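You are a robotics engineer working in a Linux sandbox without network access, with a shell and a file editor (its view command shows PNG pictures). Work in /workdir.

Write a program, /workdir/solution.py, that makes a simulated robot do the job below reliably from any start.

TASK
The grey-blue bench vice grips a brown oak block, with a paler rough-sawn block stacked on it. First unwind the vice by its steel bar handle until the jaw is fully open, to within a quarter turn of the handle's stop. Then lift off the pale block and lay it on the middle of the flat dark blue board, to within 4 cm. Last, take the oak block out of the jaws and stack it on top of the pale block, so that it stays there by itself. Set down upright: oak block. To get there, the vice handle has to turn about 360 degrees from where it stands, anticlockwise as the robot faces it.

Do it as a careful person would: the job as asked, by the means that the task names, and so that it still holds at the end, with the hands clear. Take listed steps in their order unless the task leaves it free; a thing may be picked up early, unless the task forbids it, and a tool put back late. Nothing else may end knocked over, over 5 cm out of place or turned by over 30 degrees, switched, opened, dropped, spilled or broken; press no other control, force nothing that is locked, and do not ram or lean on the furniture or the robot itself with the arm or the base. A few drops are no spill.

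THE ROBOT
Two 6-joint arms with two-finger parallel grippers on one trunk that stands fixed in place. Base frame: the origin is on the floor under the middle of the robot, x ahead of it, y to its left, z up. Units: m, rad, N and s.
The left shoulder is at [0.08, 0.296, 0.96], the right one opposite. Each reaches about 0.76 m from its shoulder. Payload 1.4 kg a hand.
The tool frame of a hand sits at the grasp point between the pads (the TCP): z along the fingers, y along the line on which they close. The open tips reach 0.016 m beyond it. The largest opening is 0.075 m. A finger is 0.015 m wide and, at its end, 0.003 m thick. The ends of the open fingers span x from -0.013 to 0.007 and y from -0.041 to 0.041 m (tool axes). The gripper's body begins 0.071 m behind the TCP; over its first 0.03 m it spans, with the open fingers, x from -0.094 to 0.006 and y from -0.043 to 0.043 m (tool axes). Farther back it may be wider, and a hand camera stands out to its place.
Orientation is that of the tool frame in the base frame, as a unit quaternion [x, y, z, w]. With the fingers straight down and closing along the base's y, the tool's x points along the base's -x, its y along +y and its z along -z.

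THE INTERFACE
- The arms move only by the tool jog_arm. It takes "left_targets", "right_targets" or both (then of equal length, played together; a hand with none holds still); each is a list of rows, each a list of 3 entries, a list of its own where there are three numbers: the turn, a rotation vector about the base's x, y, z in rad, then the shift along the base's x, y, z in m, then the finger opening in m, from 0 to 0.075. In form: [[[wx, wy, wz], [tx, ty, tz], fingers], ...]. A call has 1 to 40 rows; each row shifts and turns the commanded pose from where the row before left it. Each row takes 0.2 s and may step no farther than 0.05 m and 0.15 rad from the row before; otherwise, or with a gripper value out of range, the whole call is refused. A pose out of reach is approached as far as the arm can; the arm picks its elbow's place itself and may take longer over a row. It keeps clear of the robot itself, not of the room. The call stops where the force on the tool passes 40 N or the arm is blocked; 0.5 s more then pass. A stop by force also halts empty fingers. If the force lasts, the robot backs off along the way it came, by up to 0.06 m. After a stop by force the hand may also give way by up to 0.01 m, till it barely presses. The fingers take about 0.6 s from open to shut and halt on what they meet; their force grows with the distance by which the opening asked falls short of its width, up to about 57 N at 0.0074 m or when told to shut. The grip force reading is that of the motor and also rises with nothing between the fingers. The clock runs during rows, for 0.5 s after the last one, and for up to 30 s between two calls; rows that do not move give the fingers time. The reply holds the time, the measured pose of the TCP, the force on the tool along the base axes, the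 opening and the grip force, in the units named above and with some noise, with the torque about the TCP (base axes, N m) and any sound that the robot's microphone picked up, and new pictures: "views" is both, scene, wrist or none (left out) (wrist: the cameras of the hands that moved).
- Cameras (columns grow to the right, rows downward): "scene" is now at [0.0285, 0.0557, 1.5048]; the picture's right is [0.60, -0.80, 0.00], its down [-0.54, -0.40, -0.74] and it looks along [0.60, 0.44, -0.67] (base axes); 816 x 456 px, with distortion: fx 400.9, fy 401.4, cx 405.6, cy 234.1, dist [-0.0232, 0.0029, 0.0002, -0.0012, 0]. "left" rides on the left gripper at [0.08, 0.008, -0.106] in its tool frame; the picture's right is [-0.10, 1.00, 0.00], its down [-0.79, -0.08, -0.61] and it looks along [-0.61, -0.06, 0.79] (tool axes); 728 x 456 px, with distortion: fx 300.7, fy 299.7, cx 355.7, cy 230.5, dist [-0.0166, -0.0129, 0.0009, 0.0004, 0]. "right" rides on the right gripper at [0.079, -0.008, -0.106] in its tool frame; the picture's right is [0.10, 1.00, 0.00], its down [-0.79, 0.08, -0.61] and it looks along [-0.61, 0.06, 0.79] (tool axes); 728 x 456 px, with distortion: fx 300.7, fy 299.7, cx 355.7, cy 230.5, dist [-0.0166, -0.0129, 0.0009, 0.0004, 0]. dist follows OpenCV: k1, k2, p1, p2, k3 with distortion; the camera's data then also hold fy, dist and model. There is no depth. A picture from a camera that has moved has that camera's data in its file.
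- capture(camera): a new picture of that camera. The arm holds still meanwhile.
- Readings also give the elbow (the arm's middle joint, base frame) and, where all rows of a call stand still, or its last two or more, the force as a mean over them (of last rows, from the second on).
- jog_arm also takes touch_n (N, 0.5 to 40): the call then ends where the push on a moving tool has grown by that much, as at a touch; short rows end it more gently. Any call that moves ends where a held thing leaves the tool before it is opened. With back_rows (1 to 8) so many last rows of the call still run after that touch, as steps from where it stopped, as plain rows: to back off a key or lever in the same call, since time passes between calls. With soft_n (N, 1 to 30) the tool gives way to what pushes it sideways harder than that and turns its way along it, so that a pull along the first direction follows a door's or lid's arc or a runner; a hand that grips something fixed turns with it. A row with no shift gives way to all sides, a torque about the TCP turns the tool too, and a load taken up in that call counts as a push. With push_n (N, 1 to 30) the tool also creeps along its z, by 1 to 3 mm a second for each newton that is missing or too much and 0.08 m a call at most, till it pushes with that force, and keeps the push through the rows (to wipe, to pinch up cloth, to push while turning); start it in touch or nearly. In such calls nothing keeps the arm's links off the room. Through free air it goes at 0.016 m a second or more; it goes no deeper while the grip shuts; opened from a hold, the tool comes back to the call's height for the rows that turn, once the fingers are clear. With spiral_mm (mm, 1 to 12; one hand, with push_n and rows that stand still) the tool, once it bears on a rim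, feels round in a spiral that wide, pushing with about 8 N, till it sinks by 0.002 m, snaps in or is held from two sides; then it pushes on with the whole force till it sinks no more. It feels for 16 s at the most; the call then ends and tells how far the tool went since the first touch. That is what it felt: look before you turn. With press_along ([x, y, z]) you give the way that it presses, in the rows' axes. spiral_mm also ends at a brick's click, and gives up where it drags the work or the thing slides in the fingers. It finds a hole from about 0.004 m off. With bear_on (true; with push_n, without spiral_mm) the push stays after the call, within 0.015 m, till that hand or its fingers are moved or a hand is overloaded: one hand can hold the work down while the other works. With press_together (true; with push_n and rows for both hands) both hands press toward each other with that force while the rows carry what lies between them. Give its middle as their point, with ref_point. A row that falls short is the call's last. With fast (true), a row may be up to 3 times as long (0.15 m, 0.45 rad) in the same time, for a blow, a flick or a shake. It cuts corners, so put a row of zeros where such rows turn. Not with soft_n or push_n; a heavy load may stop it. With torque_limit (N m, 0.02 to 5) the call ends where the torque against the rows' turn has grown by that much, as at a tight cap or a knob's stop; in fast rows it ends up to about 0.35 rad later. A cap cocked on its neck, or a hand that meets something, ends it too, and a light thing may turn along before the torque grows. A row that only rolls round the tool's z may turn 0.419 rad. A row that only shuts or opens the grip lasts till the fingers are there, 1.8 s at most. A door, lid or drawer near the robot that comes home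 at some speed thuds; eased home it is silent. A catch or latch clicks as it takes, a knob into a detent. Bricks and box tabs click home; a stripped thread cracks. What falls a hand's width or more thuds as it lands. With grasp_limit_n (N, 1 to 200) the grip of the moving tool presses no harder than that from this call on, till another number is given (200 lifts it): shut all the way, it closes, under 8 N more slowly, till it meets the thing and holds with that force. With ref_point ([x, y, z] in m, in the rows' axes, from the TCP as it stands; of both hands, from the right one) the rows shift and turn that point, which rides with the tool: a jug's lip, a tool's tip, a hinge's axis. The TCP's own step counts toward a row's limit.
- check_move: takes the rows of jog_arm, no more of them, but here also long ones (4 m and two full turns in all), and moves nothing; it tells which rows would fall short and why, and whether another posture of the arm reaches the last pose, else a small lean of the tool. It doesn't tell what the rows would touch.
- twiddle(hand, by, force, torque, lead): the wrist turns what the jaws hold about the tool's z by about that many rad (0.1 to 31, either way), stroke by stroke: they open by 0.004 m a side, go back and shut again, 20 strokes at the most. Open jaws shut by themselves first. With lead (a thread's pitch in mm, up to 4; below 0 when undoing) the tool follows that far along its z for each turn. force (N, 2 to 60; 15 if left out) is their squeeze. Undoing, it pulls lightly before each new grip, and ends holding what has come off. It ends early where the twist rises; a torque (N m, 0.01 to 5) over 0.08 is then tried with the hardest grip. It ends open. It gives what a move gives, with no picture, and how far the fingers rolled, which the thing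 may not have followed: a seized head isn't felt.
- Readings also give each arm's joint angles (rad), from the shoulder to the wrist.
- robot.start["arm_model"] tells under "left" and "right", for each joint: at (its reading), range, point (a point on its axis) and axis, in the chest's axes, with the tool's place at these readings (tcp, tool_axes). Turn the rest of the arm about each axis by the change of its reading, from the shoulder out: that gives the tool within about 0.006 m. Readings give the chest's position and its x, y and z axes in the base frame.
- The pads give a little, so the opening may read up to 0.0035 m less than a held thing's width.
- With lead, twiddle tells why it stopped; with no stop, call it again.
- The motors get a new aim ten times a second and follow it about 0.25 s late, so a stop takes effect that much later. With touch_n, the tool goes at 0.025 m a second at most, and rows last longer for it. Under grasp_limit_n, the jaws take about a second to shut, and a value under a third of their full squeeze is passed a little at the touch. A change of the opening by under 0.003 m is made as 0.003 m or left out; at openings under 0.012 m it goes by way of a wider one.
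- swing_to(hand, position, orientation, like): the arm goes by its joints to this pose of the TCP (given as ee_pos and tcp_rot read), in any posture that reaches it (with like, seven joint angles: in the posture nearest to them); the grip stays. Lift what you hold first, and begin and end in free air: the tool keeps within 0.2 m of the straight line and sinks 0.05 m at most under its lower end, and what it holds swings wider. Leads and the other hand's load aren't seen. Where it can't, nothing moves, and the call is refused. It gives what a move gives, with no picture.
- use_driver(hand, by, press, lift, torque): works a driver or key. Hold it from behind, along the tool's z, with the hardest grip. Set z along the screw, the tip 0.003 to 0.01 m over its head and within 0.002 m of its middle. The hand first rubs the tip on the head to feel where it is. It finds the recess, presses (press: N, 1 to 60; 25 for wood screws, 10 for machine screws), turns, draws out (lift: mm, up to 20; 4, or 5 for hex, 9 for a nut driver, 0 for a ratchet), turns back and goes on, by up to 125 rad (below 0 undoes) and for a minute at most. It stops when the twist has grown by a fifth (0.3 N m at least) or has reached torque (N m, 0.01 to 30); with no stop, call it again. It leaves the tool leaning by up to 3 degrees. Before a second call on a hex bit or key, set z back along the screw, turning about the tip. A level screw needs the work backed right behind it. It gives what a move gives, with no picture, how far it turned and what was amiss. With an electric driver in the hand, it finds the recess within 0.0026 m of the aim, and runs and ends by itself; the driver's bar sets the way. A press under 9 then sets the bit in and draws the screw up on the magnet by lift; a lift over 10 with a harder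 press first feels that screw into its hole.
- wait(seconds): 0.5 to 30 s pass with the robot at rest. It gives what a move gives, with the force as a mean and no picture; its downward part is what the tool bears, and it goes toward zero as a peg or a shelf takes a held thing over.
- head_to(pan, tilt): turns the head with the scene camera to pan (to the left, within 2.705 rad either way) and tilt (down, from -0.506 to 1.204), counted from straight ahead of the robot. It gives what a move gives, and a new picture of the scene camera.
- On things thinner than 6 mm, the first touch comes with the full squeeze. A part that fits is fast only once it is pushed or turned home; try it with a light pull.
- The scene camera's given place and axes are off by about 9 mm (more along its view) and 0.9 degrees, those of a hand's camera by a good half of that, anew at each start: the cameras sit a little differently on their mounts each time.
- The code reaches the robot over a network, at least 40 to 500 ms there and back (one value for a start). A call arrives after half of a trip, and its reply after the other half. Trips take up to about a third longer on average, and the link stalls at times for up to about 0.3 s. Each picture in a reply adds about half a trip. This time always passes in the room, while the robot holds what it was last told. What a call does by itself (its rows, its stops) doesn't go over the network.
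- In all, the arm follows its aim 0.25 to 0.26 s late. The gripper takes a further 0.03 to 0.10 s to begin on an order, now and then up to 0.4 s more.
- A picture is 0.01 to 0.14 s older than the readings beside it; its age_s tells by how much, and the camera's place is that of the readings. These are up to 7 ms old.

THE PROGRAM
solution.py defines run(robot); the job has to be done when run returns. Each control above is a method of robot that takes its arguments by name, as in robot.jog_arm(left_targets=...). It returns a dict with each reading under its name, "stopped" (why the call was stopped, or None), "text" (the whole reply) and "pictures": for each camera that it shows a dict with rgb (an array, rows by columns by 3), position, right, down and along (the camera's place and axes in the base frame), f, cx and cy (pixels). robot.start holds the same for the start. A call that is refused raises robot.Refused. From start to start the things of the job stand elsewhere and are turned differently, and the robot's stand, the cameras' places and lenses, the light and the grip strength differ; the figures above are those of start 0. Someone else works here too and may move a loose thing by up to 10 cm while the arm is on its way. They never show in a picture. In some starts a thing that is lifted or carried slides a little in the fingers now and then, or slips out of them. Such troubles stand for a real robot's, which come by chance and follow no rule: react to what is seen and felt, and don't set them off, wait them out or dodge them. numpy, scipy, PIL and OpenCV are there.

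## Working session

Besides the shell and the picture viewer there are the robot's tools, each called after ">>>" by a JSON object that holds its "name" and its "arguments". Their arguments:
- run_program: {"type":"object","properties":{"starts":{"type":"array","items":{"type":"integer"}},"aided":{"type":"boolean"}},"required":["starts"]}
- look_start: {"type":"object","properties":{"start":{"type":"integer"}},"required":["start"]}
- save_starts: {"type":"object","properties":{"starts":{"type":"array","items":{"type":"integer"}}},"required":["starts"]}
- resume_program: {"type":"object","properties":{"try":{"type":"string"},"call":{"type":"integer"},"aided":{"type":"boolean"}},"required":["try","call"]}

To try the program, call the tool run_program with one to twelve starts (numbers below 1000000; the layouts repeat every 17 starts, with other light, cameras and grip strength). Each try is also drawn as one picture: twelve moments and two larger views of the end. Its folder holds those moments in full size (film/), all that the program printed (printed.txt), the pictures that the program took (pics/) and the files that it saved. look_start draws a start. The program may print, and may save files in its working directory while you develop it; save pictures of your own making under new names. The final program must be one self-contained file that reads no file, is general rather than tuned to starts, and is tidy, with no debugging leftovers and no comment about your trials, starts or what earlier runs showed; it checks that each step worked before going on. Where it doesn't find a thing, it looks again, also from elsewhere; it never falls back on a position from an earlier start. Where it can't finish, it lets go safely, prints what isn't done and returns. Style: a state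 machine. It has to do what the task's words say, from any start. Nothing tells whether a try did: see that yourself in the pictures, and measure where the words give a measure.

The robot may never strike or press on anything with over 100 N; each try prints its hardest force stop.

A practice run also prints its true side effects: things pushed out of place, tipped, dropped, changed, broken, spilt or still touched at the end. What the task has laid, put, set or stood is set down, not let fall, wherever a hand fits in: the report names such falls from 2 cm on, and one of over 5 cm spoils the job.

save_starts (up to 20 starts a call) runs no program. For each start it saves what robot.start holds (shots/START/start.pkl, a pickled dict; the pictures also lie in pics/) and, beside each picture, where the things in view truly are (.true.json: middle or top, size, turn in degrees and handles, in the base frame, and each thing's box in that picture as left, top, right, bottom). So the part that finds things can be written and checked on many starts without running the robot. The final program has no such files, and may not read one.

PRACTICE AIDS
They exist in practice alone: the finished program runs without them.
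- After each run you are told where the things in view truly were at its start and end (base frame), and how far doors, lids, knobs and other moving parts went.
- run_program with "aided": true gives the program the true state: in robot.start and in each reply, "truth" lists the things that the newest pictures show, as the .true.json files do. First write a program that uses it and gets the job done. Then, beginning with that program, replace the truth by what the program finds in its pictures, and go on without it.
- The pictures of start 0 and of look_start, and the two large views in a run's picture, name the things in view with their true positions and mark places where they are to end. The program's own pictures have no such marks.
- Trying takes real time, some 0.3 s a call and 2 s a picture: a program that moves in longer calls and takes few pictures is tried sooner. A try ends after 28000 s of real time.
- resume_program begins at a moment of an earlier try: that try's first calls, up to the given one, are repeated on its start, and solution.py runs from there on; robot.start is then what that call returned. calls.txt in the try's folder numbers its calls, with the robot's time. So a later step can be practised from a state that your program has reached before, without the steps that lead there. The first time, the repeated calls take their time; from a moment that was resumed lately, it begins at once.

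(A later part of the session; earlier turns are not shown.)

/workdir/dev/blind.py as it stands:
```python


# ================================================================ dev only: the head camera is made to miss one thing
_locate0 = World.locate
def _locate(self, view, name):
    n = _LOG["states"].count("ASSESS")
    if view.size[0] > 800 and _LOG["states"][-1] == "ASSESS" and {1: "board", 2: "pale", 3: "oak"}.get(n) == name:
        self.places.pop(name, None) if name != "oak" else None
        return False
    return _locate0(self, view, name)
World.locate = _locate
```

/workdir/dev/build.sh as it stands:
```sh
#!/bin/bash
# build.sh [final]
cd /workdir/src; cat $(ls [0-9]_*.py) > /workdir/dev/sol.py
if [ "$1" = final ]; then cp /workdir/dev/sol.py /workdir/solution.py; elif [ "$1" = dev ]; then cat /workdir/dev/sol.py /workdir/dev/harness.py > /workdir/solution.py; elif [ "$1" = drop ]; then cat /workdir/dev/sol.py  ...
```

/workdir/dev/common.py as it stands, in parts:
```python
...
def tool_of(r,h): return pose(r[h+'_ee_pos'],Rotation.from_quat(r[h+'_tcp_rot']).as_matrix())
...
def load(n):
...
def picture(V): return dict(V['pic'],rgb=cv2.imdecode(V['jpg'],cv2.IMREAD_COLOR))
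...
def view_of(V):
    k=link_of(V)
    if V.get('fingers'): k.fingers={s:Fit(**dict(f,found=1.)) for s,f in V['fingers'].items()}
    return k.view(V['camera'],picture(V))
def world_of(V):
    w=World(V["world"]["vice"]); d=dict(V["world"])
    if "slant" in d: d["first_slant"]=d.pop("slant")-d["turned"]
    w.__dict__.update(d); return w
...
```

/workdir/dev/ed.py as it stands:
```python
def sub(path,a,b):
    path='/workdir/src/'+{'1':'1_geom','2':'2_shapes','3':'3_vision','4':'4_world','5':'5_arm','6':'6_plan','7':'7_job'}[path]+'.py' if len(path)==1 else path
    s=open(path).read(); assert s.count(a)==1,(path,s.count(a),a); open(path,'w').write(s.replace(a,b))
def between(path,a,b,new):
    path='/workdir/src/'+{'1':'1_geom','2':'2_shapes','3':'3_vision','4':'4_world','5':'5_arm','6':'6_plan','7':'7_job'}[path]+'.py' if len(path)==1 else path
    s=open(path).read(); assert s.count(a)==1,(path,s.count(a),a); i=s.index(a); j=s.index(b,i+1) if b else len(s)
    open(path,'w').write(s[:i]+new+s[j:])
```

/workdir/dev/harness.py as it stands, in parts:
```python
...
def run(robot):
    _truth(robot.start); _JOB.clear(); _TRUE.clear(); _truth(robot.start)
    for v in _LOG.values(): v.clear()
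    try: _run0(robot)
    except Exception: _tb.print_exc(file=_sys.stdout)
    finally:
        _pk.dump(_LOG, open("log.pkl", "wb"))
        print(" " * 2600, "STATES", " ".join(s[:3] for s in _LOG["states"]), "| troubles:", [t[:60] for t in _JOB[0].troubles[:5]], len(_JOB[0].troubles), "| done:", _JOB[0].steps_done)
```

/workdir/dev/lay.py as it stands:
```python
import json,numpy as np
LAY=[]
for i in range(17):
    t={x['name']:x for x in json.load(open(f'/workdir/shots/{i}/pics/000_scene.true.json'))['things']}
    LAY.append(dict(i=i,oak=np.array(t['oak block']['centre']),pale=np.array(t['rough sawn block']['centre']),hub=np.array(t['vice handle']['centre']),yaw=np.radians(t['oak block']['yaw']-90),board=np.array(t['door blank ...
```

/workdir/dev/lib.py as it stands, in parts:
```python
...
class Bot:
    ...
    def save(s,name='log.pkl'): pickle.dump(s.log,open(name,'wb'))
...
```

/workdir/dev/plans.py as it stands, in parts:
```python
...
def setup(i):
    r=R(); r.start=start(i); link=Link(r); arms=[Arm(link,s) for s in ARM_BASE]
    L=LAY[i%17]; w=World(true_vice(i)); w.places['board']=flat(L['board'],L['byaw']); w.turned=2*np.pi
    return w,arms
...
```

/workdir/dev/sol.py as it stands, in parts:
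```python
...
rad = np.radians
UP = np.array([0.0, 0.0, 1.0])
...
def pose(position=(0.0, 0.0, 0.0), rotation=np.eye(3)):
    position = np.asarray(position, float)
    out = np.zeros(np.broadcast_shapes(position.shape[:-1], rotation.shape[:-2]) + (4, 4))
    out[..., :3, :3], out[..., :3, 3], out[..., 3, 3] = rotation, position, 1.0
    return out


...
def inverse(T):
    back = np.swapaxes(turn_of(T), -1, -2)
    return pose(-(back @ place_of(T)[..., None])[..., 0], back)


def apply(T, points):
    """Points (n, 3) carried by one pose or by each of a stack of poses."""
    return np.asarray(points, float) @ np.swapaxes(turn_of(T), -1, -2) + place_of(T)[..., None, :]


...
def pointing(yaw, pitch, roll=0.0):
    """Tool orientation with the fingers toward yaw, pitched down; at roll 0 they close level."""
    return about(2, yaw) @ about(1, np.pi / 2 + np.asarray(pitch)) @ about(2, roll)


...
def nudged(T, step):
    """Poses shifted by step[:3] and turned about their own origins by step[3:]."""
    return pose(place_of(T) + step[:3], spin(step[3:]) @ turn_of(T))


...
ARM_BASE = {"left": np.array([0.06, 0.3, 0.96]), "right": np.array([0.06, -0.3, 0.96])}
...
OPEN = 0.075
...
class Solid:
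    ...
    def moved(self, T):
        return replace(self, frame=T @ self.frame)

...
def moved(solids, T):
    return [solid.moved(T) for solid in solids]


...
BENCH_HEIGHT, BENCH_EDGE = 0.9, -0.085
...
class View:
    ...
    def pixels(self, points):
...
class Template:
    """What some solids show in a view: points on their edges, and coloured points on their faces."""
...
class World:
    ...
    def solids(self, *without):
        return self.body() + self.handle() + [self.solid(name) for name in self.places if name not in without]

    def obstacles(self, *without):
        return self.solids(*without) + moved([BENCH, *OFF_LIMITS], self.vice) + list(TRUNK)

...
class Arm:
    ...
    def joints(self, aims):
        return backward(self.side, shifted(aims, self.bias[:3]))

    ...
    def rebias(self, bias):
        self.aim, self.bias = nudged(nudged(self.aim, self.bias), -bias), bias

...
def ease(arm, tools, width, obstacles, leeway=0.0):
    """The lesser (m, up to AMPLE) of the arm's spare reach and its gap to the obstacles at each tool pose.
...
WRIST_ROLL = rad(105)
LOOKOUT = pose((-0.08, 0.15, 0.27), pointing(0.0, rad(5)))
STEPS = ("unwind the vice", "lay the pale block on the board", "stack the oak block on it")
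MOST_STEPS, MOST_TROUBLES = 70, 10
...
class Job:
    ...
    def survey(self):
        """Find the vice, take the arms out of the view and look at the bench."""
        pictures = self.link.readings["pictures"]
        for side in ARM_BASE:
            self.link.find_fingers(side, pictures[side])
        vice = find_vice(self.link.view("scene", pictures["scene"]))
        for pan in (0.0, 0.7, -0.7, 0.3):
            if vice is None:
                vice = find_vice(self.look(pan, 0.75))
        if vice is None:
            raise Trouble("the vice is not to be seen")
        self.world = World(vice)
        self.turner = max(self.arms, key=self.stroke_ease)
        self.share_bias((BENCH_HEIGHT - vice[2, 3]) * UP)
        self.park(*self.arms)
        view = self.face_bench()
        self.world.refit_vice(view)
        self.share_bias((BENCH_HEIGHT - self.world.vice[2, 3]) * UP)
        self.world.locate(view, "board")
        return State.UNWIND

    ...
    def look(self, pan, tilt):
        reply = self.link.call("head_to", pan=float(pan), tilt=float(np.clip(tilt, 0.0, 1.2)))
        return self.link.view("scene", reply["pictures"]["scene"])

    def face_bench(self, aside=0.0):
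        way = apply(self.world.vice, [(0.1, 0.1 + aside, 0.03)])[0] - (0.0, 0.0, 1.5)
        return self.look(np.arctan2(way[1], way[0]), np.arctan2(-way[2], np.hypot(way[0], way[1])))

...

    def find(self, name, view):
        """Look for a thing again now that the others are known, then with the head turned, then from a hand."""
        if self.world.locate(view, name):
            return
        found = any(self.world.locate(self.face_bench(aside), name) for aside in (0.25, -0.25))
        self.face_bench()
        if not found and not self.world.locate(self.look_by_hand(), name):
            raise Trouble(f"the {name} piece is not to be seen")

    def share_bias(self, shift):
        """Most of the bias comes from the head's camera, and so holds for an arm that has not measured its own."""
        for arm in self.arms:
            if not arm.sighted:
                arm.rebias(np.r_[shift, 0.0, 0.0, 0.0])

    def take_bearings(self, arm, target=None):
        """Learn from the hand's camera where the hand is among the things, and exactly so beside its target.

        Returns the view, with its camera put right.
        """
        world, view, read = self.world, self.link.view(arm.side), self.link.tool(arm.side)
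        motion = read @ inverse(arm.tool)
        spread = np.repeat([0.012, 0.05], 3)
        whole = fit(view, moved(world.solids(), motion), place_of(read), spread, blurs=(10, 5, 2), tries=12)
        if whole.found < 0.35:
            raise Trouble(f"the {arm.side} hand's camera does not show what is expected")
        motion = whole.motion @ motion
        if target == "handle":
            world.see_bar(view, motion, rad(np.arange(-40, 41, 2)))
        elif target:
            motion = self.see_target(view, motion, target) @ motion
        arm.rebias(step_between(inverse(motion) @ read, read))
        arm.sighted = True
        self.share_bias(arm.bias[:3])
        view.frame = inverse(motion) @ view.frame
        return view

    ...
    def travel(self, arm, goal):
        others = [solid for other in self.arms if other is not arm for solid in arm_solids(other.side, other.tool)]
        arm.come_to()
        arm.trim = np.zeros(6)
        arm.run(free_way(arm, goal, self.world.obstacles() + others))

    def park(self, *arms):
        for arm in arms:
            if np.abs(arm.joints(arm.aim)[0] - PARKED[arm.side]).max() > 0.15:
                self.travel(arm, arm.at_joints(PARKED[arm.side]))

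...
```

```bash
cd /workdir; for s in 77 78 83; do echo "-- $s"; grep -E "take_bearings moved|look_by_hand|bias=|fit v.* search " runs/017_start$s/printed.txt | grep -E "take_bearings moved|look_by_hand/tr|-> REC" | cut -c1-170 | head -19 | tail -16; done; python - <<'E'
import sys; sys.path.insert(0,'/workdir/dev')
from common import *
from PIL import Image
ims=[]
for s in (77,78,83):
    L=load(f'17_{s}')
    ks=[k for k,V in enumerate(L['views']) if V['camera']!='scene' and V['state']=='ASSESS']; print(s,ks)
    for k in ks[:2]:
        V=L['views'][k]; im=picture(V)['rgb'].copy(); v=view_of(V); w=world_of(V); side=V['camera']
        read=tool_of(V['readings'],side); motion=read@inverse(nudged(read,-V['bias'][side]))
        t=Template(v,moved(w.solids(),motion))
        for p in v.pixels(t.points): cv2.circle(im,tuple(np.rint(p).astype(int)),1,(0,255,0),-1)
        ims.append(im)
Image.fromarray(np.vstack([np.hstack(ims[i:i+2]) for i in (0,2,4)])).save('/tmp/a.png')
E
```

```text
-- 77
  #36 jog_arm find/look_by_hand/travel l n=13 t=105.4 p=[0.3608 0.3439 1.171 ] e=[-2.  2. -0.] [-0.  0.  0.] w=0.075 g=0.1 F=[1.7, 0.3, 1.3] M=[0.01, 0.05, -0.08] m=41
   -> RECOVER cpu=4.1 turned=359 slant=359 lbias=[-7.  1. 38.][3.3 2.1 1.9] rbias=[-3. -8. 12.][ 3.4  0.4 -1.3]
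  #43 jog_arm find/look_by_hand/travel l n=13 t=122.0 p=[0.3609 0.343  1.1699] e=[-2.  1. -2.] [0. 1. 0.] w=0.075 g=0.2 F=[1.8, -0.3, 2.9] M=[0.05, 0.1, -0.05] m=46
   -> RECOVER cpu=3.4 turned=359 slant=359 lbias=[-7.  1. 38.][3.3 2.1 1.9] rbias=[-3. -8. 12.][ 3.4  0.4 -1.3]
  #50 jog_arm find/look_by_hand/travel l n=13 t=136.2 p=[0.3612 0.3432 1.1707] e=[-1.  1. -1.] [-0.  0.  0.] w=0.075 g=0.1 F=[2.8, -1.0, 4.3] M=[0.07, 0.13, -0.1] m=46
   -> RECOVER cpu=9.4 turned=359 slant=359 lbias=[-8.  4. 59.][2.  3.6 2.8] rbias=[-3. -8. 12.][ 3.4  0.4 -1.3]
   -> RECOVER cpu=3.5 turned=359 slant=359 lbias=[-8.  4. 59.][2.  3.6 2.8] rbias=[-3. -8. 12.][ 3.4  0.4 -1.3]
   -> RECOVER cpu=3.4 turned=359 slant=359 lbias=[-8.  4. 59.][2.  3.6 2.8] rbias=[-3. -8. 12.][ 3.4  0.4 -1.3]
   -> RECOVER cpu=3.4 turned=359 slant=359 lbias=[-8.  4. 59.][2.  3.6 2.8] rbias=[-3. -8. 12.][ 3.4  0.4 -1.3]
   -> RECOVER cpu=3.4 turned=359 slant=359 lbias=[-8.  4. 59.][2.  3.6 2.8] rbias=[-3. -8. 12.][ 3.4  0.4 -1.3]
   -> RECOVER cpu=3.4 turned=359 slant=359 lbias=[-8.  4. 59.][2.  3.6 2.8] rbias=[-3. -8. 12.][ 3.4  0.4 -1.3]
   -> RECOVER cpu=3.4 turned=359 slant=359 lbias=[-8.  4. 59.][2.  3.6 2.8] rbias=[-3. -8. 12.][ 3.4  0.4 -1.3]
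   -> RECOVER cpu=3.4 turned=359 slant=359 lbias=[-8.  4. 59.][2.  3.6 2.8] rbias=[-3. -8. 12.][ 3.4  0.4 -1.3]
-- 78
  #36 jog_arm find/look_by_hand/travel r n=24 t=105.0 p=[0.507  0.1308 1.1656] e=[-1. -0.  0.] [-1. -0.  0.] w=0.0744 g=0.0 F=[-7.2, -6.8, -4.6] M=[0.05, 0.0, -0.04] m=67
   -> RECOVER cpu=2.5 turned=359 slant=359 lbias=[ -2. -10.   3.][0. 0. 0.] rbias=[ -2. -10.   3.][-1.4 -1.2  3.2]
  #43 jog_arm find/look_by_hand/travel r n=24 t=123.9 p=[0.5078 0.131  1.1653] e=[ 0. -0. -0.] [-1. -0. -0.] w=0.0744 g=0.0 F=[0.8, 1.1, 1.1] M=[-0.08, 0.07, 0.03] m=67
   -> RECOVER cpu=3.6 turned=359 slant=359 lbias=[ -2. -10.   3.][0. 0. 0.] rbias=[ -2. -10.   3.][-1.4 -1.2  3.2]
  #50 jog_arm find/look_by_hand/travel r n=24 t=141.7 p=[0.5067 0.132  1.1638] e=[-1.  1. -2.] [-1. -0. -0.] w=0.0744 g=0.0 F=[-4.3, -5.7, -2.9] M=[0.0, 0.07, -0.06] m=67
   -> RECOVER cpu=2.4 turned=359 slant=359 lbias=[ -2. -10.   3.][0. 0. 0.] rbias=[ -2. -10.   3.][-1.4 -1.2  3.2]
-- 83
  #38 jog_arm find/look_by_hand/travel r n=22 t=109.8 p=[0.5877 0.0489 1.1697] e=[-2.  0. -0.] [-1. -0.  1.] w=0.0751 g=0.0 F=[-7.1, -4.5, -3.2] M=[-0.06, 0.06, -0.05] m=
   -> RECOVER cpu=2.6 turned=359 slant=359 lbias=[-20.   5.   4.][0. 0. 0.] rbias=[-20.   5.   4.][-1.  -2.7 -0.6]
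  #45 jog_arm find/look_by_hand/travel r n=22 t=128.3 p=[0.5888 0.0491 1.169 ] e=[-1.  0. -1.] [-1. -0.  0.] w=0.0751 g=0.1 F=[-5.3, -4.6, -4.6] M=[0.0, 0.04, -0.02] m=54
   -> RECOVER cpu=3.1 turned=359 slant=359 lbias=[-20.   5.   4.][0. 0. 0.] rbias=[-20.   5.   4.][-1.  -2.7 -0.6]
  #52 jog_arm find/look_by_hand/travel r n=22 t=146.3 p=[0.5889 0.0494 1.1692] e=[-1.  1. -1.] [-1. -0.  0.] w=0.0751 g=0.1 F=[-5.1, -4.4, -2.7] M=[0.0, 0.12, -0.02] m=54
   -> RECOVER cpu=2.5 turned=354 slant=354 lbias=[-20.   5.   4.][0. 0. 0.] rbias=[-20.   5.   4.][-1.  -2.7 -0.6]
77 [9, 14, 19]
78 [9, 14, 19]
83 [9, 14, 19]
```

View /tmp/a.png

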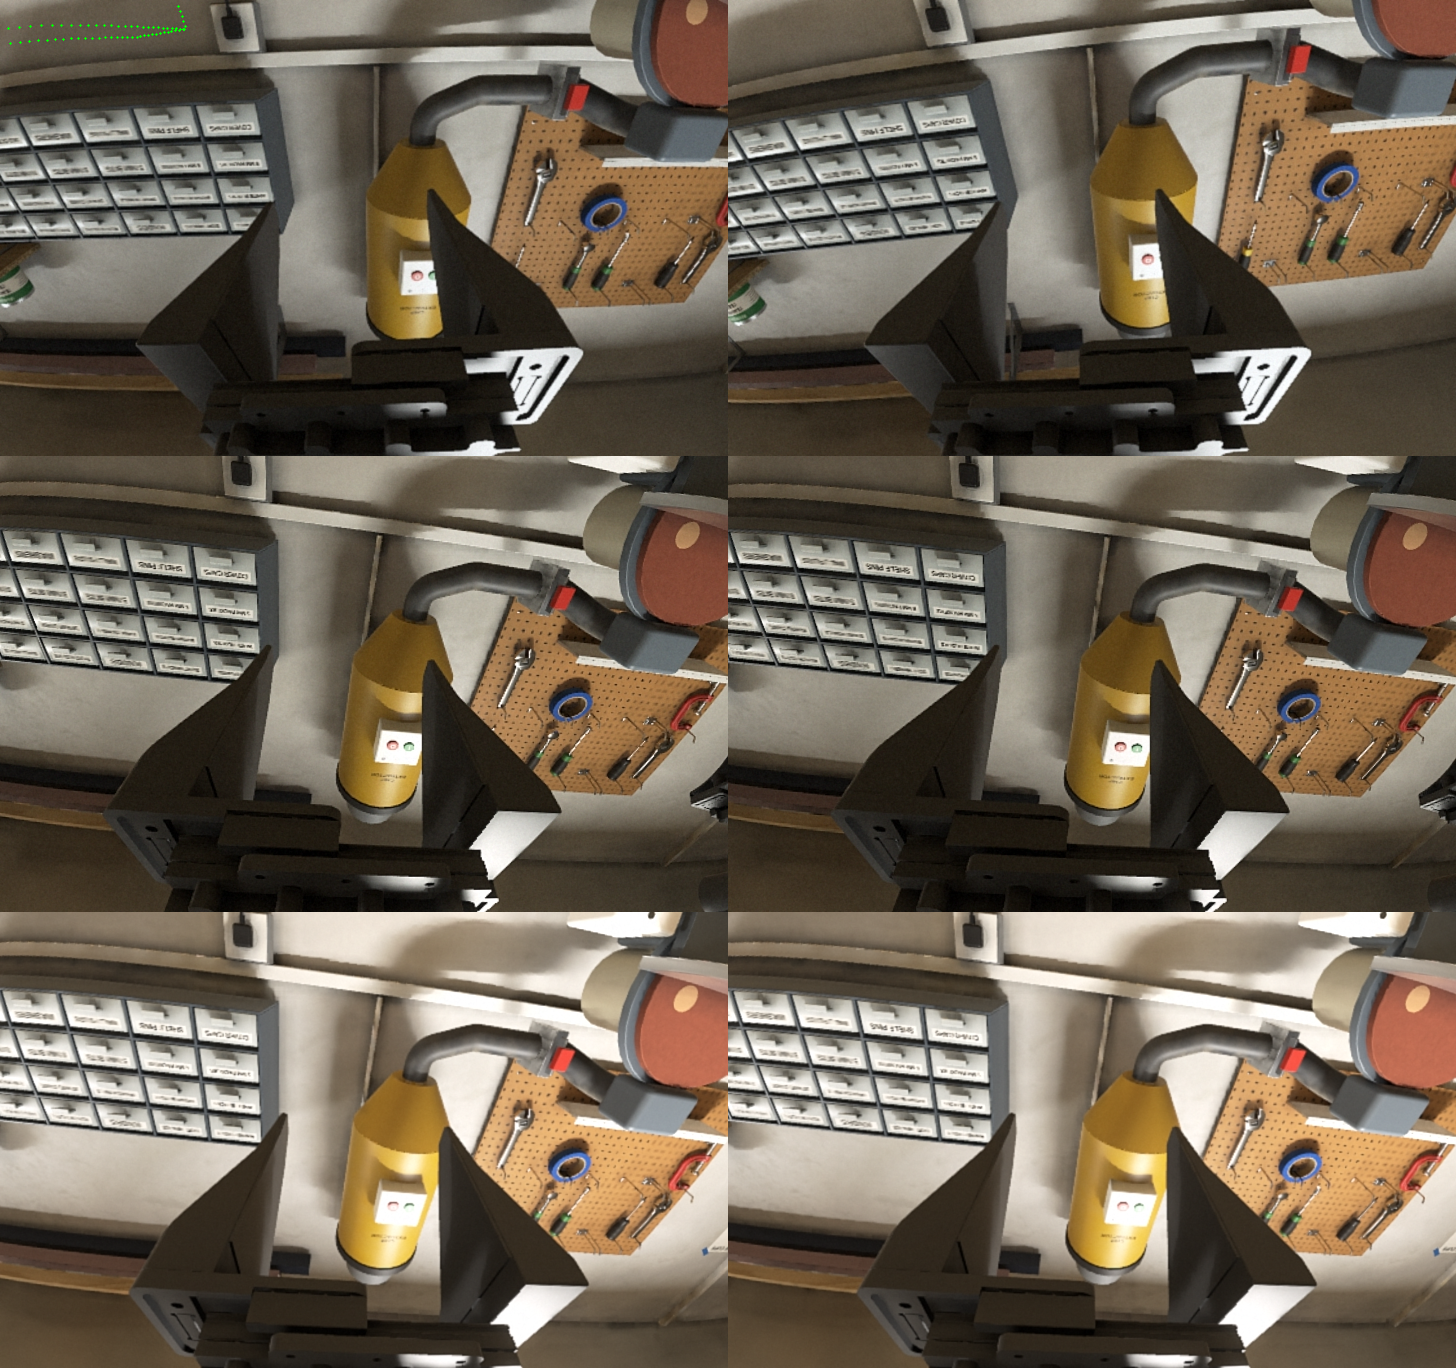

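```bash
cd /workdir; grep -h "take_bearings moved" runs/0{09,10,11,13,14,15,16}_*/printed.txt | sed 's/.*found=\([0-9.]*\).* n=\([0-9]*\).*/\1 \2/' | python -c "
import sys,numpy as np
a=np.loadtxt(sys.stdin); print(len(a), np.percentile(a,[0,1,5,50],axis=0))"; grep -h "take_bearings moved" runs/017_start77/printed.txt | cut -c1-150 | head -8
python - <<'E'
import sys; sys.path.insert(0,'/workdir/dev')
from plans import *
S=[setup(i) for i in range(17)]
for lo in [pose((-0.1,0.15,0.2),pointing(0,rad(60))),pose((-0.13,0.15,0.18),pointing(0,rad(55))),pose((-0.14,0.17,0.17),pointing(0,rad(55)))]:
    print([[round(float(a.joints(w.vice@lo)[1])*1000) for a in arms] for w,arms in S])
E
```

```text
[[-11, -111], [-31, -102], [-31, -102], [-99, -141], [-130, -107], [-31, -102], [-26, -150], [17, -177], [-51, -138], [17, -177], [-56, -98], [-51, -138], [8, -158], [14, -203], [-4, -151], [-130, -107], [-4, -151]]
[[1, -56], [-11, -46], [-11, -46], [-75, -84], [-111, -52], [-11, -46], [26, -108], [31, -123], [-42, -82], [31, -123], [-57, -41], [-42, -82], [11, -106], [38, -148], [16, -95], [-111, -52], [16, -95]]
[[7, -47], [-1, -36], [-1, -36], [-51, -68], [-89, -34], [-1, -36], [45, -111], [34, -118], [-7, -69], [34, -118], [-60, -27], [-7, -69], [11, -103], [45, -140], [24, -86], [-89, -34], [24, -86]]<string>:3: UserWarning: loadtxt: input contained no data: "<_io.TextIOWrapper name='<stdin>' mode='r' encoding='utf-8'>"
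Traceback (most recent call last):
  File "<string>", line 3, in <module>
    a=np.loadtxt(sys.stdin); print(len(a), np.percentile(a,[0,1,5,50],axis=0))
                                           ~~~~~~~~~~~~~^^^^^^^^^^^^^^^^^^^^^
IndexError: index -1 is out of bounds for axis 0 with size 0
```

```bash
cd /workdir; grep -h "fit v.* take_bearings" runs/0{09,10,11,13,14,15,16}_*/printed.txt | sed 's/.*found=\([0-9.]*\).* n=\([0-9]*\).*/\1 \2/' | python -c "
import sys,numpy as np
a=np.loadtxt(sys.stdin); print(len(a), np.percentile(a,[0,1,5,50],axis=0))"; grep -h "fit v.* take_bearings" runs/017_start77/printed.txt | cut -c1-150 | head -8
python - <<'E'
import sys; sys.path.insert(0,'/workdir/dev')
from ed import *
sub('7','LOOKOUT = pose((-0.08, 0.15, 0.27), pointing(0.0, rad(5)))\n','')
between('7','    def face_bench(self','    def find(self','''    def way_to_bench(self, start, aside=0.0):
        return apply(self.world.vice, [(0.1, 0.1 + aside, 0.03)])[0] - start

    def face_bench(self, aside=0.0):
        way = self.way_to_bench((0.0, 0.0, 1.5), aside)
        return self.look(np.arctan2(way[1], way[0]), np.arctan2(-way[2], np.hypot(way[0], way[1])))

    def look_by_hand(self, arm):
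        way = self.way_to_bench(ARM_BASE[arm.side])
        lookout = ARM_BASE[arm.side] + 0.6 * way + 0.17 * UP
        self.travel(arm, pose(lookout, pointing(np.arctan2(way[1], way[0]), rad(60))))
        view = self.take_bearings(arm)
        self.park(arm)
        return view

''')
sub('7','self.look_by_hand(), name','self.look_by_hand(self.arms[0]), name')
E
python - <<'E'
import sys; sys.path.insert(0,'/workdir/dev')
from plans import *
for i in range(17):
    w,arms=setup(i); way=apply(w.vice,[(.1,.1,.03)])[0]-ARM_BASE['left']; T=pose(ARM_BASE['left']+.6*way+.17*UP,pointing(np.arctan2(way[1],way[0]),rad(60)))
    print(round(float(arms[0].joints(T)[1])*1000),round(float(ease(arms[0],T[None],OPEN,w.obstacles())[0])*1000),end=' | ')
E
```

```text
339 [[4.4000e-01 1.9800e+02]
 [4.8000e-01 2.5266e+02]
 [5.3000e-01 3.0060e+02]
 [6.8000e-01 6.5000e+02]]
      fit v2 take_bearings  moved=[-7. -7. 13.] [ 3.6  0.4 -1.4] found=0.71 col=0.81 n=878 merit=0.43
      fit v3 take_bearings  moved=[ 2. -2. -0.] [-0.1 -0.1 -0.2] found=0.67 col=0.82 n=837 merit=0.39
      fit v4 take_bearings  moved=[2. 1. 0.] [-0.1  0.1  0.3] found=0.53 col=0.74 n=828 merit=0.23
      fit v9 take_bearings  moved=[-3.  7. 26.] [3.3 2.1 1.9] found=0.96 col=0.00 n=81 merit=0.23
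      fit v14 take_bearings  moved=[0. 0. 0.] [0. 0. 0.] found=0.00 col=0.00 n=0 merit=0.00
      fit v19 take_bearings  moved=[-0.  3. 21.] [-1.3  1.4  1. ] found=1.00 col=0.00 n=71 merit=0.25
      fit v21 take_bearings  moved=[15. -6. -6.] [-5.7  3.6 -4.4] found=0.27 col=0.62 n=286 merit=0.05
      fit v23 take_bearings  moved=[ 20.  -1. -10.] [-5.5  4.1 -5.2] found=0.26 col=0.64 n=250 merit=0.05
35 20 | 36 20 | 36 20 | 24 20 | 21 20 | 36 20 | 20 20 | 35 20 | 34 20 | 35 20 | 34 20 | 34 20 | 29 20 | 36 20 | 36 20 | 21 20 | 36 20 | 
```

```bash
cd /workdir; python - <<'E'
import sys; sys.path.insert(0,'/workdir/dev')
from ed import *
sub('7','''        if whole.found < 0.35:
            raise''','''        if whole.found < 0.35 or whole.edges < 120:
            arm.sighted = False
            self.share_bias()
            raise''')
sub('7','''        self.share_bias((BENCH_HEIGHT - vice[2, 3]) * UP)
''','''        self.share_bias()
''')
sub('7','''        self.share_bias((BENCH_HEIGHT - self.world.vice[2, 3]) * UP)
''','''        self.share_bias()
''')
between('7','    def share_bias(self','    def take_bearings','''    def share_bias(self, shift=None):
        """Most of the bias comes from the head's camera, and so holds for an arm that has not measured its own.

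        Short of a measured shift, the height at which the bench is seen gives one.
        """
        shift = (BENCH_HEIGHT - self.world.vice[2, 3]) * UP if shift is None else shift
        for arm in self.arms:
            if not arm.sighted:
                arm.rebias(np.r_[shift, 0.0, 0.0, 0.0])

''')
E
bash dev/build.sh; cat dev/sol.py dev/harness.py dev/blind.py > solution.py; sed -i 's/print(" " \* 2600, "STATES"/print(" " * 2600, "STATES"/' dev/harness.py; python -c "import solution"
```

```text
(no output)
```

>>> {"name": "run_program", "arguments": {"starts": [77,78,83], "aided": true}}

```text
start 77: the program ran to its end; ended at 382 s after 158 calls; force stops 0; side effects: none; picture: runs/018_start77/film.png
truly, at the start (base frame, m): vice handle middle [0.419, 0.179, 0.955], turned to 360.2 degrees (shut 0.0, open 2000.0); rough sawn block middle [0.523, 0.283, 1.052], turned 135.0 degrees; door blank offcut middle [0.648, 0.615, 0.909], turned -64.0 degrees; oak block middle [0.524, 0.284, 0.995], turned 135.0 degrees; disc sander stop button middle [0.355, 0.759, 0.955], slid to -0.0 (shut 0.0, open 0.003); vice jaw middle [0.476, 0.235, 0.975], slid to 0.009 (shut 0.0, open 0.05); disc sander start button middle [0.33, 0.785, 0.955], slid to -0.0 (shut 0.0, open 0.003)
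truly, at the end (base frame, m): vice handle middle [0.413, 0.173, 0.955], turned to 5.0 degrees (shut 0.0, open 2000.0); rough sawn block middle [0.642, 0.608, 0.941], turned 108.0 degrees; door blank offcut middle [0.648, 0.615, 0.909], turned -64.0 degrees; oak block middle [0.643, 0.611, 0.999], turned -162.0 degrees; disc sander stop button middle [0.355, 0.759, 0.955], slid to -0.0 (shut 0.0, open 0.003); disc sander start button middle [0.33, 0.785, 0.955], slid to -0.0 (shut 0.0, open 0.003); sanding disc middle [0.226, 0.933, 1.07], turned to 0.0 degrees (shut 0.0, open 360.0); extractor blast gate middle [0.418, 0.938, 1.2], slid to 0.0 (shut 0.0, open 0.085)
truly, parts that move: vice handle turns from 0 (shut) to 2000 (open) degrees: 360.2 at the start, -0 to 360.2 on the way, 5 at the end; disc sander stop button slides from 0 (shut) to 3 (open) mm: -0 at the start, -0 to -0 on the way, -0 at the end; vice jaw slides from 0 (shut) to 50 (open) mm: 9 at the start, 0 to 9 on the way, 0.1 at the end; disc sander start button slides from 0 (shut) to 3 (open) mm: -0 at the start, -0 to -0 on the way, -0 at the end; sanding disc turns from 0 (shut) to 360 (open) degrees: 0 at the start, 0 to 0 on the way, 0 at the end; extractor blast gate slides from 0 (shut) to 85 (open) mm: 0 at the start, 0 to 0 on the way, 0 at the end; chip extractor start button slides from 0 (shut) to 3 (open) mm: -0 at the start, -0 to -0 on the way, -0 at the end; chip extractor stop button slides from 0 (shut) to 3 (open) mm: -0 at the start, -0 to -0 on the way, -0 at the end
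                                                                                                                                                                                                                                                                                                                                                                                                                                                                                                                                                                                                                                                                                                                                                                                                                                                                                                                                                                                                                                                                                                                                                                                                                                                                                                                                                                                                                                                                                                                                                                                                                                                                                                                                                                                                                                                                                                                                                                                                                                                                                                                                                                                                                                                                                                                                                                                                                                    STATES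 SUR UNW UNW UNW ASS PIC CAR PLA ASS REC ASS PIC CAR PLA ASS PIC CAR PLA ASS PIC CAR PLA ASS | troubles: ['the pale piece is not to be seen'] 1 | done: 2

start 78: the program ran to its end; ended at 321 s after 125 calls; force stops 0; side effects: none; picture: runs/018_start78/film.png
truly, at the start (base frame, m): vice handle middle [0.561, -0.033, 0.955], turned to 360.2 degrees (shut 0.0, open 2000.0); rough sawn block middle [0.665, 0.071, 1.052], turned 135.0 degrees; door blank offcut middle [0.73, 0.411, 0.909], turned 13.0 degrees; oak block middle [0.666, 0.072, 0.995], turned 135.0 degrees; disc sander stop button middle [0.496, 0.547, 0.955], slid to -0.0 (shut 0.0, open 0.003); disc sander start button middle [0.471, 0.573, 0.955], slid to -0.0 (shut 0.0, open 0.003); vice jaw middle [0.617, 0.023, 0.975], slid to 0.009 (shut 0.0, open 0.05)
truly, at the end (base frame, m): vice handle middle [0.554, -0.04, 0.955], turned to 1.0 degrees (shut 0.0, open 2000.0); rough sawn block middle [0.743, 0.413, 0.941], turned 97.0 degrees; door blank offcut middle [0.73, 0.411, 0.909], turned 13.0 degrees; oak block middle [0.751, 0.417, 0.999], turned -174.0 degrees; sanding disc middle [0.367, 0.721, 1.07], turned to 0.0 degrees (shut 0.0, open 360.0); extractor blast gate middle [0.559, 0.726, 1.2], slid to 0.0 (shut 0.0, open 0.085); disc sander start button middle [0.471, 0.573, 0.955], slid to -0.0 (shut 0.0, open 0.003); disc sander stop button middle [0.496, 0.547, 0.955], slid to -0.0 (shut 0.0, open 0.003)
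truly, parts that move: vice handle turns from 0 (shut) to 2000 (open) degrees: 360.2 at the start, -0 to 360.2 on the way, 1 at the end; disc sander stop button slides from 0 (shut) to 3 (open) mm: -0 at the start, -0 to -0 on the way, -0 at the end; disc sander start button slides from 0 (shut) to 3 (open) mm: -0 at the start, -0 to -0 on the way, -0 at the end; vice jaw slides from 0 (shut) to 50 (open) mm: 9 at the start, -0 to 9 on the way, 0 at the end; sanding disc turns from 0 (shut) to 360 (open) degrees: 0 at the start, 0 to 0 on the way, 0 at the end; extractor blast gate slides from 0 (shut) to 85 (open) mm: 0 at the start, 0 to 0 on the way, 0 at the end; hinge cup mark slides from 0 (shut) to 12 (open) mm: 0 at the start, 0 to 0 on the way, 0 at the end; cover caps drawer slides from 0 (shut) to 130 (open) mm: -0 at the start, -0 to -0 on the way, -0 at the end
                                                                                                                                                                                                                                                                                                                                                                                                                                                                                                                                                                                                                                                                                                                                                                                                                                                                                                                                                                                                                                                                                                                                                                                                                                                                                                                                                                                                                                                                                                                                                                        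                                                                                                                                                                                                                                                                                                                                                                                                                                                                                                                                                                                                                                                                                                                                                                                                                                                                                                                      STATES SUR UNW UNW UNW ASS PIC CAR PLA ASS PIC CAR PLA ASS PIC CAR PLA ASS | troubles: [] 0 | done: 2

start 83: the program ran to its end; ended at 411 s after 157 calls; force stops 0; side effects: none; picture: runs/018_start83/film.png
truly, at the start (base frame, m): vice handle middle [0.631, -0.104, 0.955], turned to 360.2 degrees (shut 0.0, open 2000.0); rough sawn block middle [0.736, 0.0, 1.052], turned 135.0 degrees; door blank offcut middle [0.749, 0.319, 0.909], turned 115.0 degrees; oak block middle [0.736, 0.001, 0.995], turned 135.0 degrees; disc sander start button middle [0.542, 0.502, 0.955], slid to -0.0 (shut 0.0, open 0.003); disc sander stop button middle [0.567, 0.477, 0.955], slid to -0.0 (shut 0.0, open 0.003); vice jaw middle [0.688, -0.048, 0.975], slid to 0.009 (shut 0.0, open 0.05); hinge cup mark middle [0.712, 0.302, 0.918], slid to 0.0 (shut 0.0, open 0.012)
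truly, at the end (base frame, m): vice handle middle [0.625, -0.11, 0.955], turned to 1.8 degrees (shut 0.0, open 2000.0); rough sawn block middle [0.752, 0.318, 0.941], turned 95.0 degrees; door blank offcut middle [0.749, 0.319, 0.909], turned 115.0 degrees; oak block middle [0.727, 0.312, 0.999], turned -177.0 degrees; sanding disc middle [0.438, 0.65, 1.07], turned to 0.0 degrees (shut 0.0, open 360.0); extractor blast gate middle [0.63, 0.655, 1.2], slid to 0.0 (shut 0.0, open 0.085); disc sander start button middle [0.542, 0.502, 0.955], slid to -0.0 (shut 0.0, open 0.003)
truly, parts that move: vice handle turns from 0 (shut) to 2000 (open) degrees: 360.2 at the start, -0 to 360.2 on the way, 1.8 at the end; disc sander start button slides from 0 (shut) to 3 (open) mm: -0 at the start, -0 to -0 on the way, -0 at the end; disc sander stop button slides from 0 (shut) to 3 (open) mm: -0 at the start, -0 to -0 on the way, -0 at the end; vice jaw slides from 0 (shut) to 50 (open) mm: 9 at the start, -0 to 9 on the way, 0 at the end; hinge cup mark slides from 0 (shut) to 12 (open) mm: 0 at the start, 0 to 0 on the way, 0 at the end; sanding disc turns from 0 (shut) to 360 (open) degrees: 0 at the start, 0 to 0 on the way, 0 at the end; extractor blast gate slides from 0 (shut) to 85 (open) mm: 0 at the start, 0 to 0 on the way, 0 at the end
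                                                                                                                                                                                                                                                                                                                                                                                                                                                                                                                                                                                                                                                                                                                                                                                                                                                                                                                                                                                                                                                                                                                                                                                                                                                                                                                                                                                                                                                                                                                                                                                                                                                                                                                                                                                                                                                                                                                                                                                                                                                                                                                                                                                                                                                                                                                                                                                                                              STATES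 SUR UNW UNW UNW ASS PIC CAR PLA ASS PIC CAR PLA ASS PIC REC ASS PIC CAR PLA ASS PIC CAR PLA ASS | troubles: ['the pale block is not where it was'] 1 | done: 2
```

```bash
cd /workdir; for s in 77 78 83; do echo "-- $s"; python dev/show.py 18_$s | grep -E -A5 "look_by_hand/take_bearings|MOVE|^pick: " | grep -E "fit v|MOVE|^[a-z]+: " | cut -c1-170; done; python - <<'E'
import sys; sys.path.insert(0,'/workdir/dev')
from common import *
from PIL import Image
ims=[]
for s in (77,83):
    L=load(f'18_{s}')
    ks=[k for k,V in enumerate(L['views']) if V['camera']!='scene' and V['state']=='ASSESS']; print(s,ks)
    for k in ks[:2]:
        V=L['views'][k]; ims.append(picture(V)['rgb'][::-1,::-1])
Image.fromarray(np.vstack([np.hstack(ims[i:i+2]) for i in (0,2)])).save('/tmp/a.png')
E
```

```text
-- 77
 fit v9 take_bearings moved=[3 0 -20] [0.6 -0.2 -4.1] found=0.59 col=0.61 n=697 merit=0.25
 fit v9 search board [0.647 0.631 0.911] y116.1 t1.3 -true=[-1 16 2] moved=[-14 28 1] [1 0.9 6.1] found=0.92 col=0.79 n=113 merit=0.64  (+11 next ['0.58', '0.54'])
 MOVE pale left lay d=0.025 h=0.004 pitch=35 goal=[0.647 0.631 0.943] y18
 fit v10 take_bearings moved=[1 0 6] [1.4 2.6 1.2] found=0.77 col=0.71 n=341 merit=0.45
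 fit v10 <lambda> pale [0.528 0.285 1.050] y42.9 t3.5 -true=[5 2 -1] moved=[0 1 0] [0.5 0 0.3] found=0.76 col=0.34 n=93 merit=0.27
 fit v18 take_bearings moved=[3 -2 0] [-1.4 -1.1 -1.4] found=0.65 col=0.69 n=803 merit=0.32
 fit v18 search pale [0.838 0.582 0.923] y118.3 t0.1 -true=[196 -25 -18] moved=[0 -1 0] [0.1 0.1 -1.7] found=0.43 col=0.60 n=107 merit=0.12  (+11 next ['0.09', '0.08'])
 fit v18 tilted_guesses pale [0.474 0.828 0.953] y59.3 t25.0 -true=[-168 220 13] moved=[-1 0 3] [-1.1 -2.2 0.4] found=0.52 col=0.65 n=53 merit=0.16
 fit v18 tilted_guesses pale [0.669 0.074 0.953] y100.5 t56.6 -true=[27 -534 13] moved=[-4 1 3] [-0.6 -3.7 0.6] found=0.40 col=0.71 n=76 merit=0.11
 fit v23 take_bearings moved=[0 0 0] [0 -0.2 0] found=0.64 col=0.68 n=836 merit=0.31
 fit v23 search oak [0.526 0.296 0.996] y135.5 t1.0 -true=[2 12 1] moved=[0 2 0] [0.7 -0.7 0] found=0.94 col=0.91 n=121 merit=0.73
 MOVE oak left stack d=0.053 h=0.004 pitch=35 goal=[0.648 0.628 1.000] y19
 fit v24 take_bearings moved=[3 -4 1] [-0.5 -2.9 0.2] found=0.67 col=0.60 n=631 merit=0.31
 fit v24 <lambda> oak [0.527 0.274 0.996] y131.6 t2.3 -true=[3 -9 1] moved=[0 0 0] [0.4 -0.3 0] found=0.92 col=1.00 n=84 merit=0.71
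 MOVE oak left aside d=-0.000 h=0.025 pitch=20 goal=[0.411 0.434 0.935] y46
 fit v28 take_bearings moved=[-3 -3 1] [2.8 3.2 1.7] found=0.56 col=0.62 n=135 merit=0.20
 fit v28 <lambda> oak [0.656 0.615 1.000] y15.6 t3.9 -true=[6 1 1] moved=[0 0 0] [-0.1 -0.1 0] found=0.97 col=1.00 n=59 merit=0.74
 MOVE oak left stack d=-0.000 h=0.025 pitch=20 goal=[0.639 0.623 1.002] y19
 fit v32 take_bearings moved=[-1 8 0] [-1.7 1.8 0.3] found=0.64 col=0.72 n=637 merit=0.32
 fit v32 <lambda> oak [0.420 0.421 0.933] y43.5 t3.7 -true=[2 2 -1] moved=[-1 -1 0] [0.2 0.2 0] found=0.91 col=1.00 n=60 merit=0.67
-- 78
 fit v9 take_bearings moved=[-5 -15 4] [-0.3 -3.4 -0.1] found=0.66 col=0.69 n=617 merit=0.33
 fit v9 search board [0.752 0.418 0.904] y10.4 t0.3 -true=[22 8 -5] moved=[0 0 0] [0 0.3 0.4] found=0.83 col=0.88 n=101 merit=0.55  (+11 next ['0.55', '0.55'])
 MOVE pale right aside d=0.045 h=0.011 pitch=15 goal=[0.545 0.207 0.917] y29
 fit v10 take_bearings moved=[5 3 6] [0.5 0.9 1.3] found=0.79 col=0.46 n=401 merit=0.38
 fit v10 <lambda> pale [0.663 0.076 1.056] y48.1 t1.2 -true=[-1 6 4] moved=[-1 -1 -1] [0 -0.2 -0.2] found=0.94 col=0.45 n=72 merit=0.44
 fit v17 take_bearings moved=[3 5 0] [-0.4 -0.1 -1.2] found=0.65 col=0.73 n=700 merit=0.34
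 fit v17 search pale [0.543 0.209 0.917] y29.6 t0.5 -true=[8 12 -5] moved=[-6 -2 0] [0.3 -0.4 -0.4] found=0.78 col=0.51 n=154 merit=0.36  (+11 next ['0.36', '0.14'])
 fit v17 tilted_guesses pale [0.719 -0.110 0.944] y139.8 t24.8 -true=[185 -307 23] moved=[-6 -6 0] [1.3 -1.7 3.9] found=0.50 col=0.69 n=40 merit=0.14
 fit v17 tilted_guesses pale [0.813 -0.158 0.941] y133.3 t13.3 -true=[278 -355 19] moved=[-3 -2 -3] [9 -9.8 -1.6] found=0.61 col=0.84 n=85 merit=0.28
 MOVE pale left lay d=0.045 h=0.004 pitch=35 goal=[0.745 0.422 0.936] y6
 fit v18 take_bearings moved=[-3 -2 9] [-1.4 3.2 0.7] found=0.60 col=0.73 n=795 merit=0.29
 fit v18 <lambda> pale [0.536 0.184 0.932] y29.1 t2.3 -true=[1 -13 11] moved=[0 0 0] [-0.2 0.1 0.1] found=0.75 col=0.40 n=85 merit=0.28
 fit v25 take_bearings moved=[3 8 -11] [1.2 -3.8 -1.6] found=0.68 col=0.71 n=801 merit=0.36
 fit v25 search oak [0.668 0.080 0.991] y134.3 t0.8 -true=[3 9 -4] moved=[-1 3 1] [0.7 0.5 0.7] found=0.94 col=0.91 n=67 merit=0.68
 MOVE oak left stack d=0.053 h=0.025 pitch=25 goal=[0.759 0.424 0.994] y6
 fit v26 take_bearings moved=[-2 -3 12] [1.1 -2.6 0.1] found=0.60 col=0.68 n=498 merit=0.27
 fit v26 <lambda> oak [0.659 0.063 1.020] y131.4 t6.3 -true=[-7 -9 26] moved=[-4 6 1] [0 0.3 -0.1] found=1.00 col=1.00 n=75 merit=0.83
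-- 83
 fit v9 take_bearings moved=[12 -1 -2] [1.8 -5.3 -3.6] found=0.72 col=0.61 n=414 merit=0.37
 fit v9 search board [0.765 0.329 0.909] y115.9 t1.4 -true=[16 10 0] moved=[12 -28 -1] [1.2 -0.7 5.9] found=0.83 col=0.82 n=120 merit=0.54  (+10 next ['0.54', '0.50'])
 MOVE pale right aside d=0.056 h=0.011 pitch=10 goal=[0.602 0.148 0.922] y45
 fit v10 take_bearings moved=[3 1 6] [0.2 0.4 1.2] found=0.73 col=0.35 n=365 merit=0.28
 fit v10 <lambda> pale [0.738 0.010 1.064] y45.8 t2.4 -true=[2 11 12] moved=[2 4 0] [-0.1 0.2 -0.2] found=0.81 col=0.56 n=71 merit=0.38
 fit v17 take_bearings moved=[-5 -5 6] [0.9 0.2 1.2] found=0.74 col=0.66 n=548 merit=0.41
 fit v17 search pale [0.607 0.144 0.922] y46.2 t1.0 -true=[17 -3 0] moved=[1 -7 -1] [0.2 -0.9 -3.8] found=0.79 col=0.58 n=126 merit=0.39  (+11 next ['0.21', '0.18'])
 MOVE pale right aside d=0.025 h=0.004 pitch=30 goal=[0.581 0.169 0.922] y45
 fit v18 take_bearings moved=[-1 -3 -2] [1.2 0.5 0.7] found=0.64 col=0.71 n=585 merit=0.32
 fit v18 <lambda> pale [0.593 0.157 0.932] y46.7 t1.9 -true=[2 9 10] moved=[0 4 0] [0 -0.2 -0.7] found=0.70 col=0.40 n=88 merit=0.24
 fit v25 take_bearings moved=[1 -5 4] [0.2 0.7 0.6] found=0.70 col=0.64 n=714 merit=0.36
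 fit v25 search oak [0.751 0.003 0.995] y135.7 t0.5 -true=[15 2 1] moved=[-1 3 0] [0 -0.5 0.3] found=0.93 col=0.86 n=76 merit=0.65
 MOVE pale left lay d=0.056 h=0.004 pitch=35 goal=[0.766 0.320 0.941] y6
 fit v26 take_bearings moved=[3 -6 6] [-2 1.6 -0.4] found=0.48 col=0.76 n=513 merit=0.19
pick: the pale block is not where it was
 MOVE pale left lay d=0.056 h=0.004 pitch=35 goal=[0.765 0.320 0.941] y6
 fit v28 take_bearings moved=[-8 -6 4] [-1.4 0.9 1.1] found=0.68 col=0.62 n=416 merit=0.33
 fit v28 <lambda> pale [0.603 0.213 0.944] y41.5 t4.6 -true=[4 -6 22] moved=[3 3 -1] [0.6 -0.6 0] found=0.75 col=0.33 n=92 merit=0.26
 MOVE oak left stack d=0.053 h=0.004 pitch=15 goal=[0.768 0.32 0.999] y5
 fit v32 take_bearings moved=[5 0 6] [1 -2.7 -2] found=0.61 col=0.56 n=494 merit=0.25
 fit v32 <lambda> oak [0.734 -0.007 1.022] y132.9 t6.9 -true=[-1 -9 27] moved=[-5 4 0] [-0.4 0.4 0.3] found=1.00 col=1.00 n=75 merit=0.83
77 [9, 18, 23]
83 [9, 17, 25]
```

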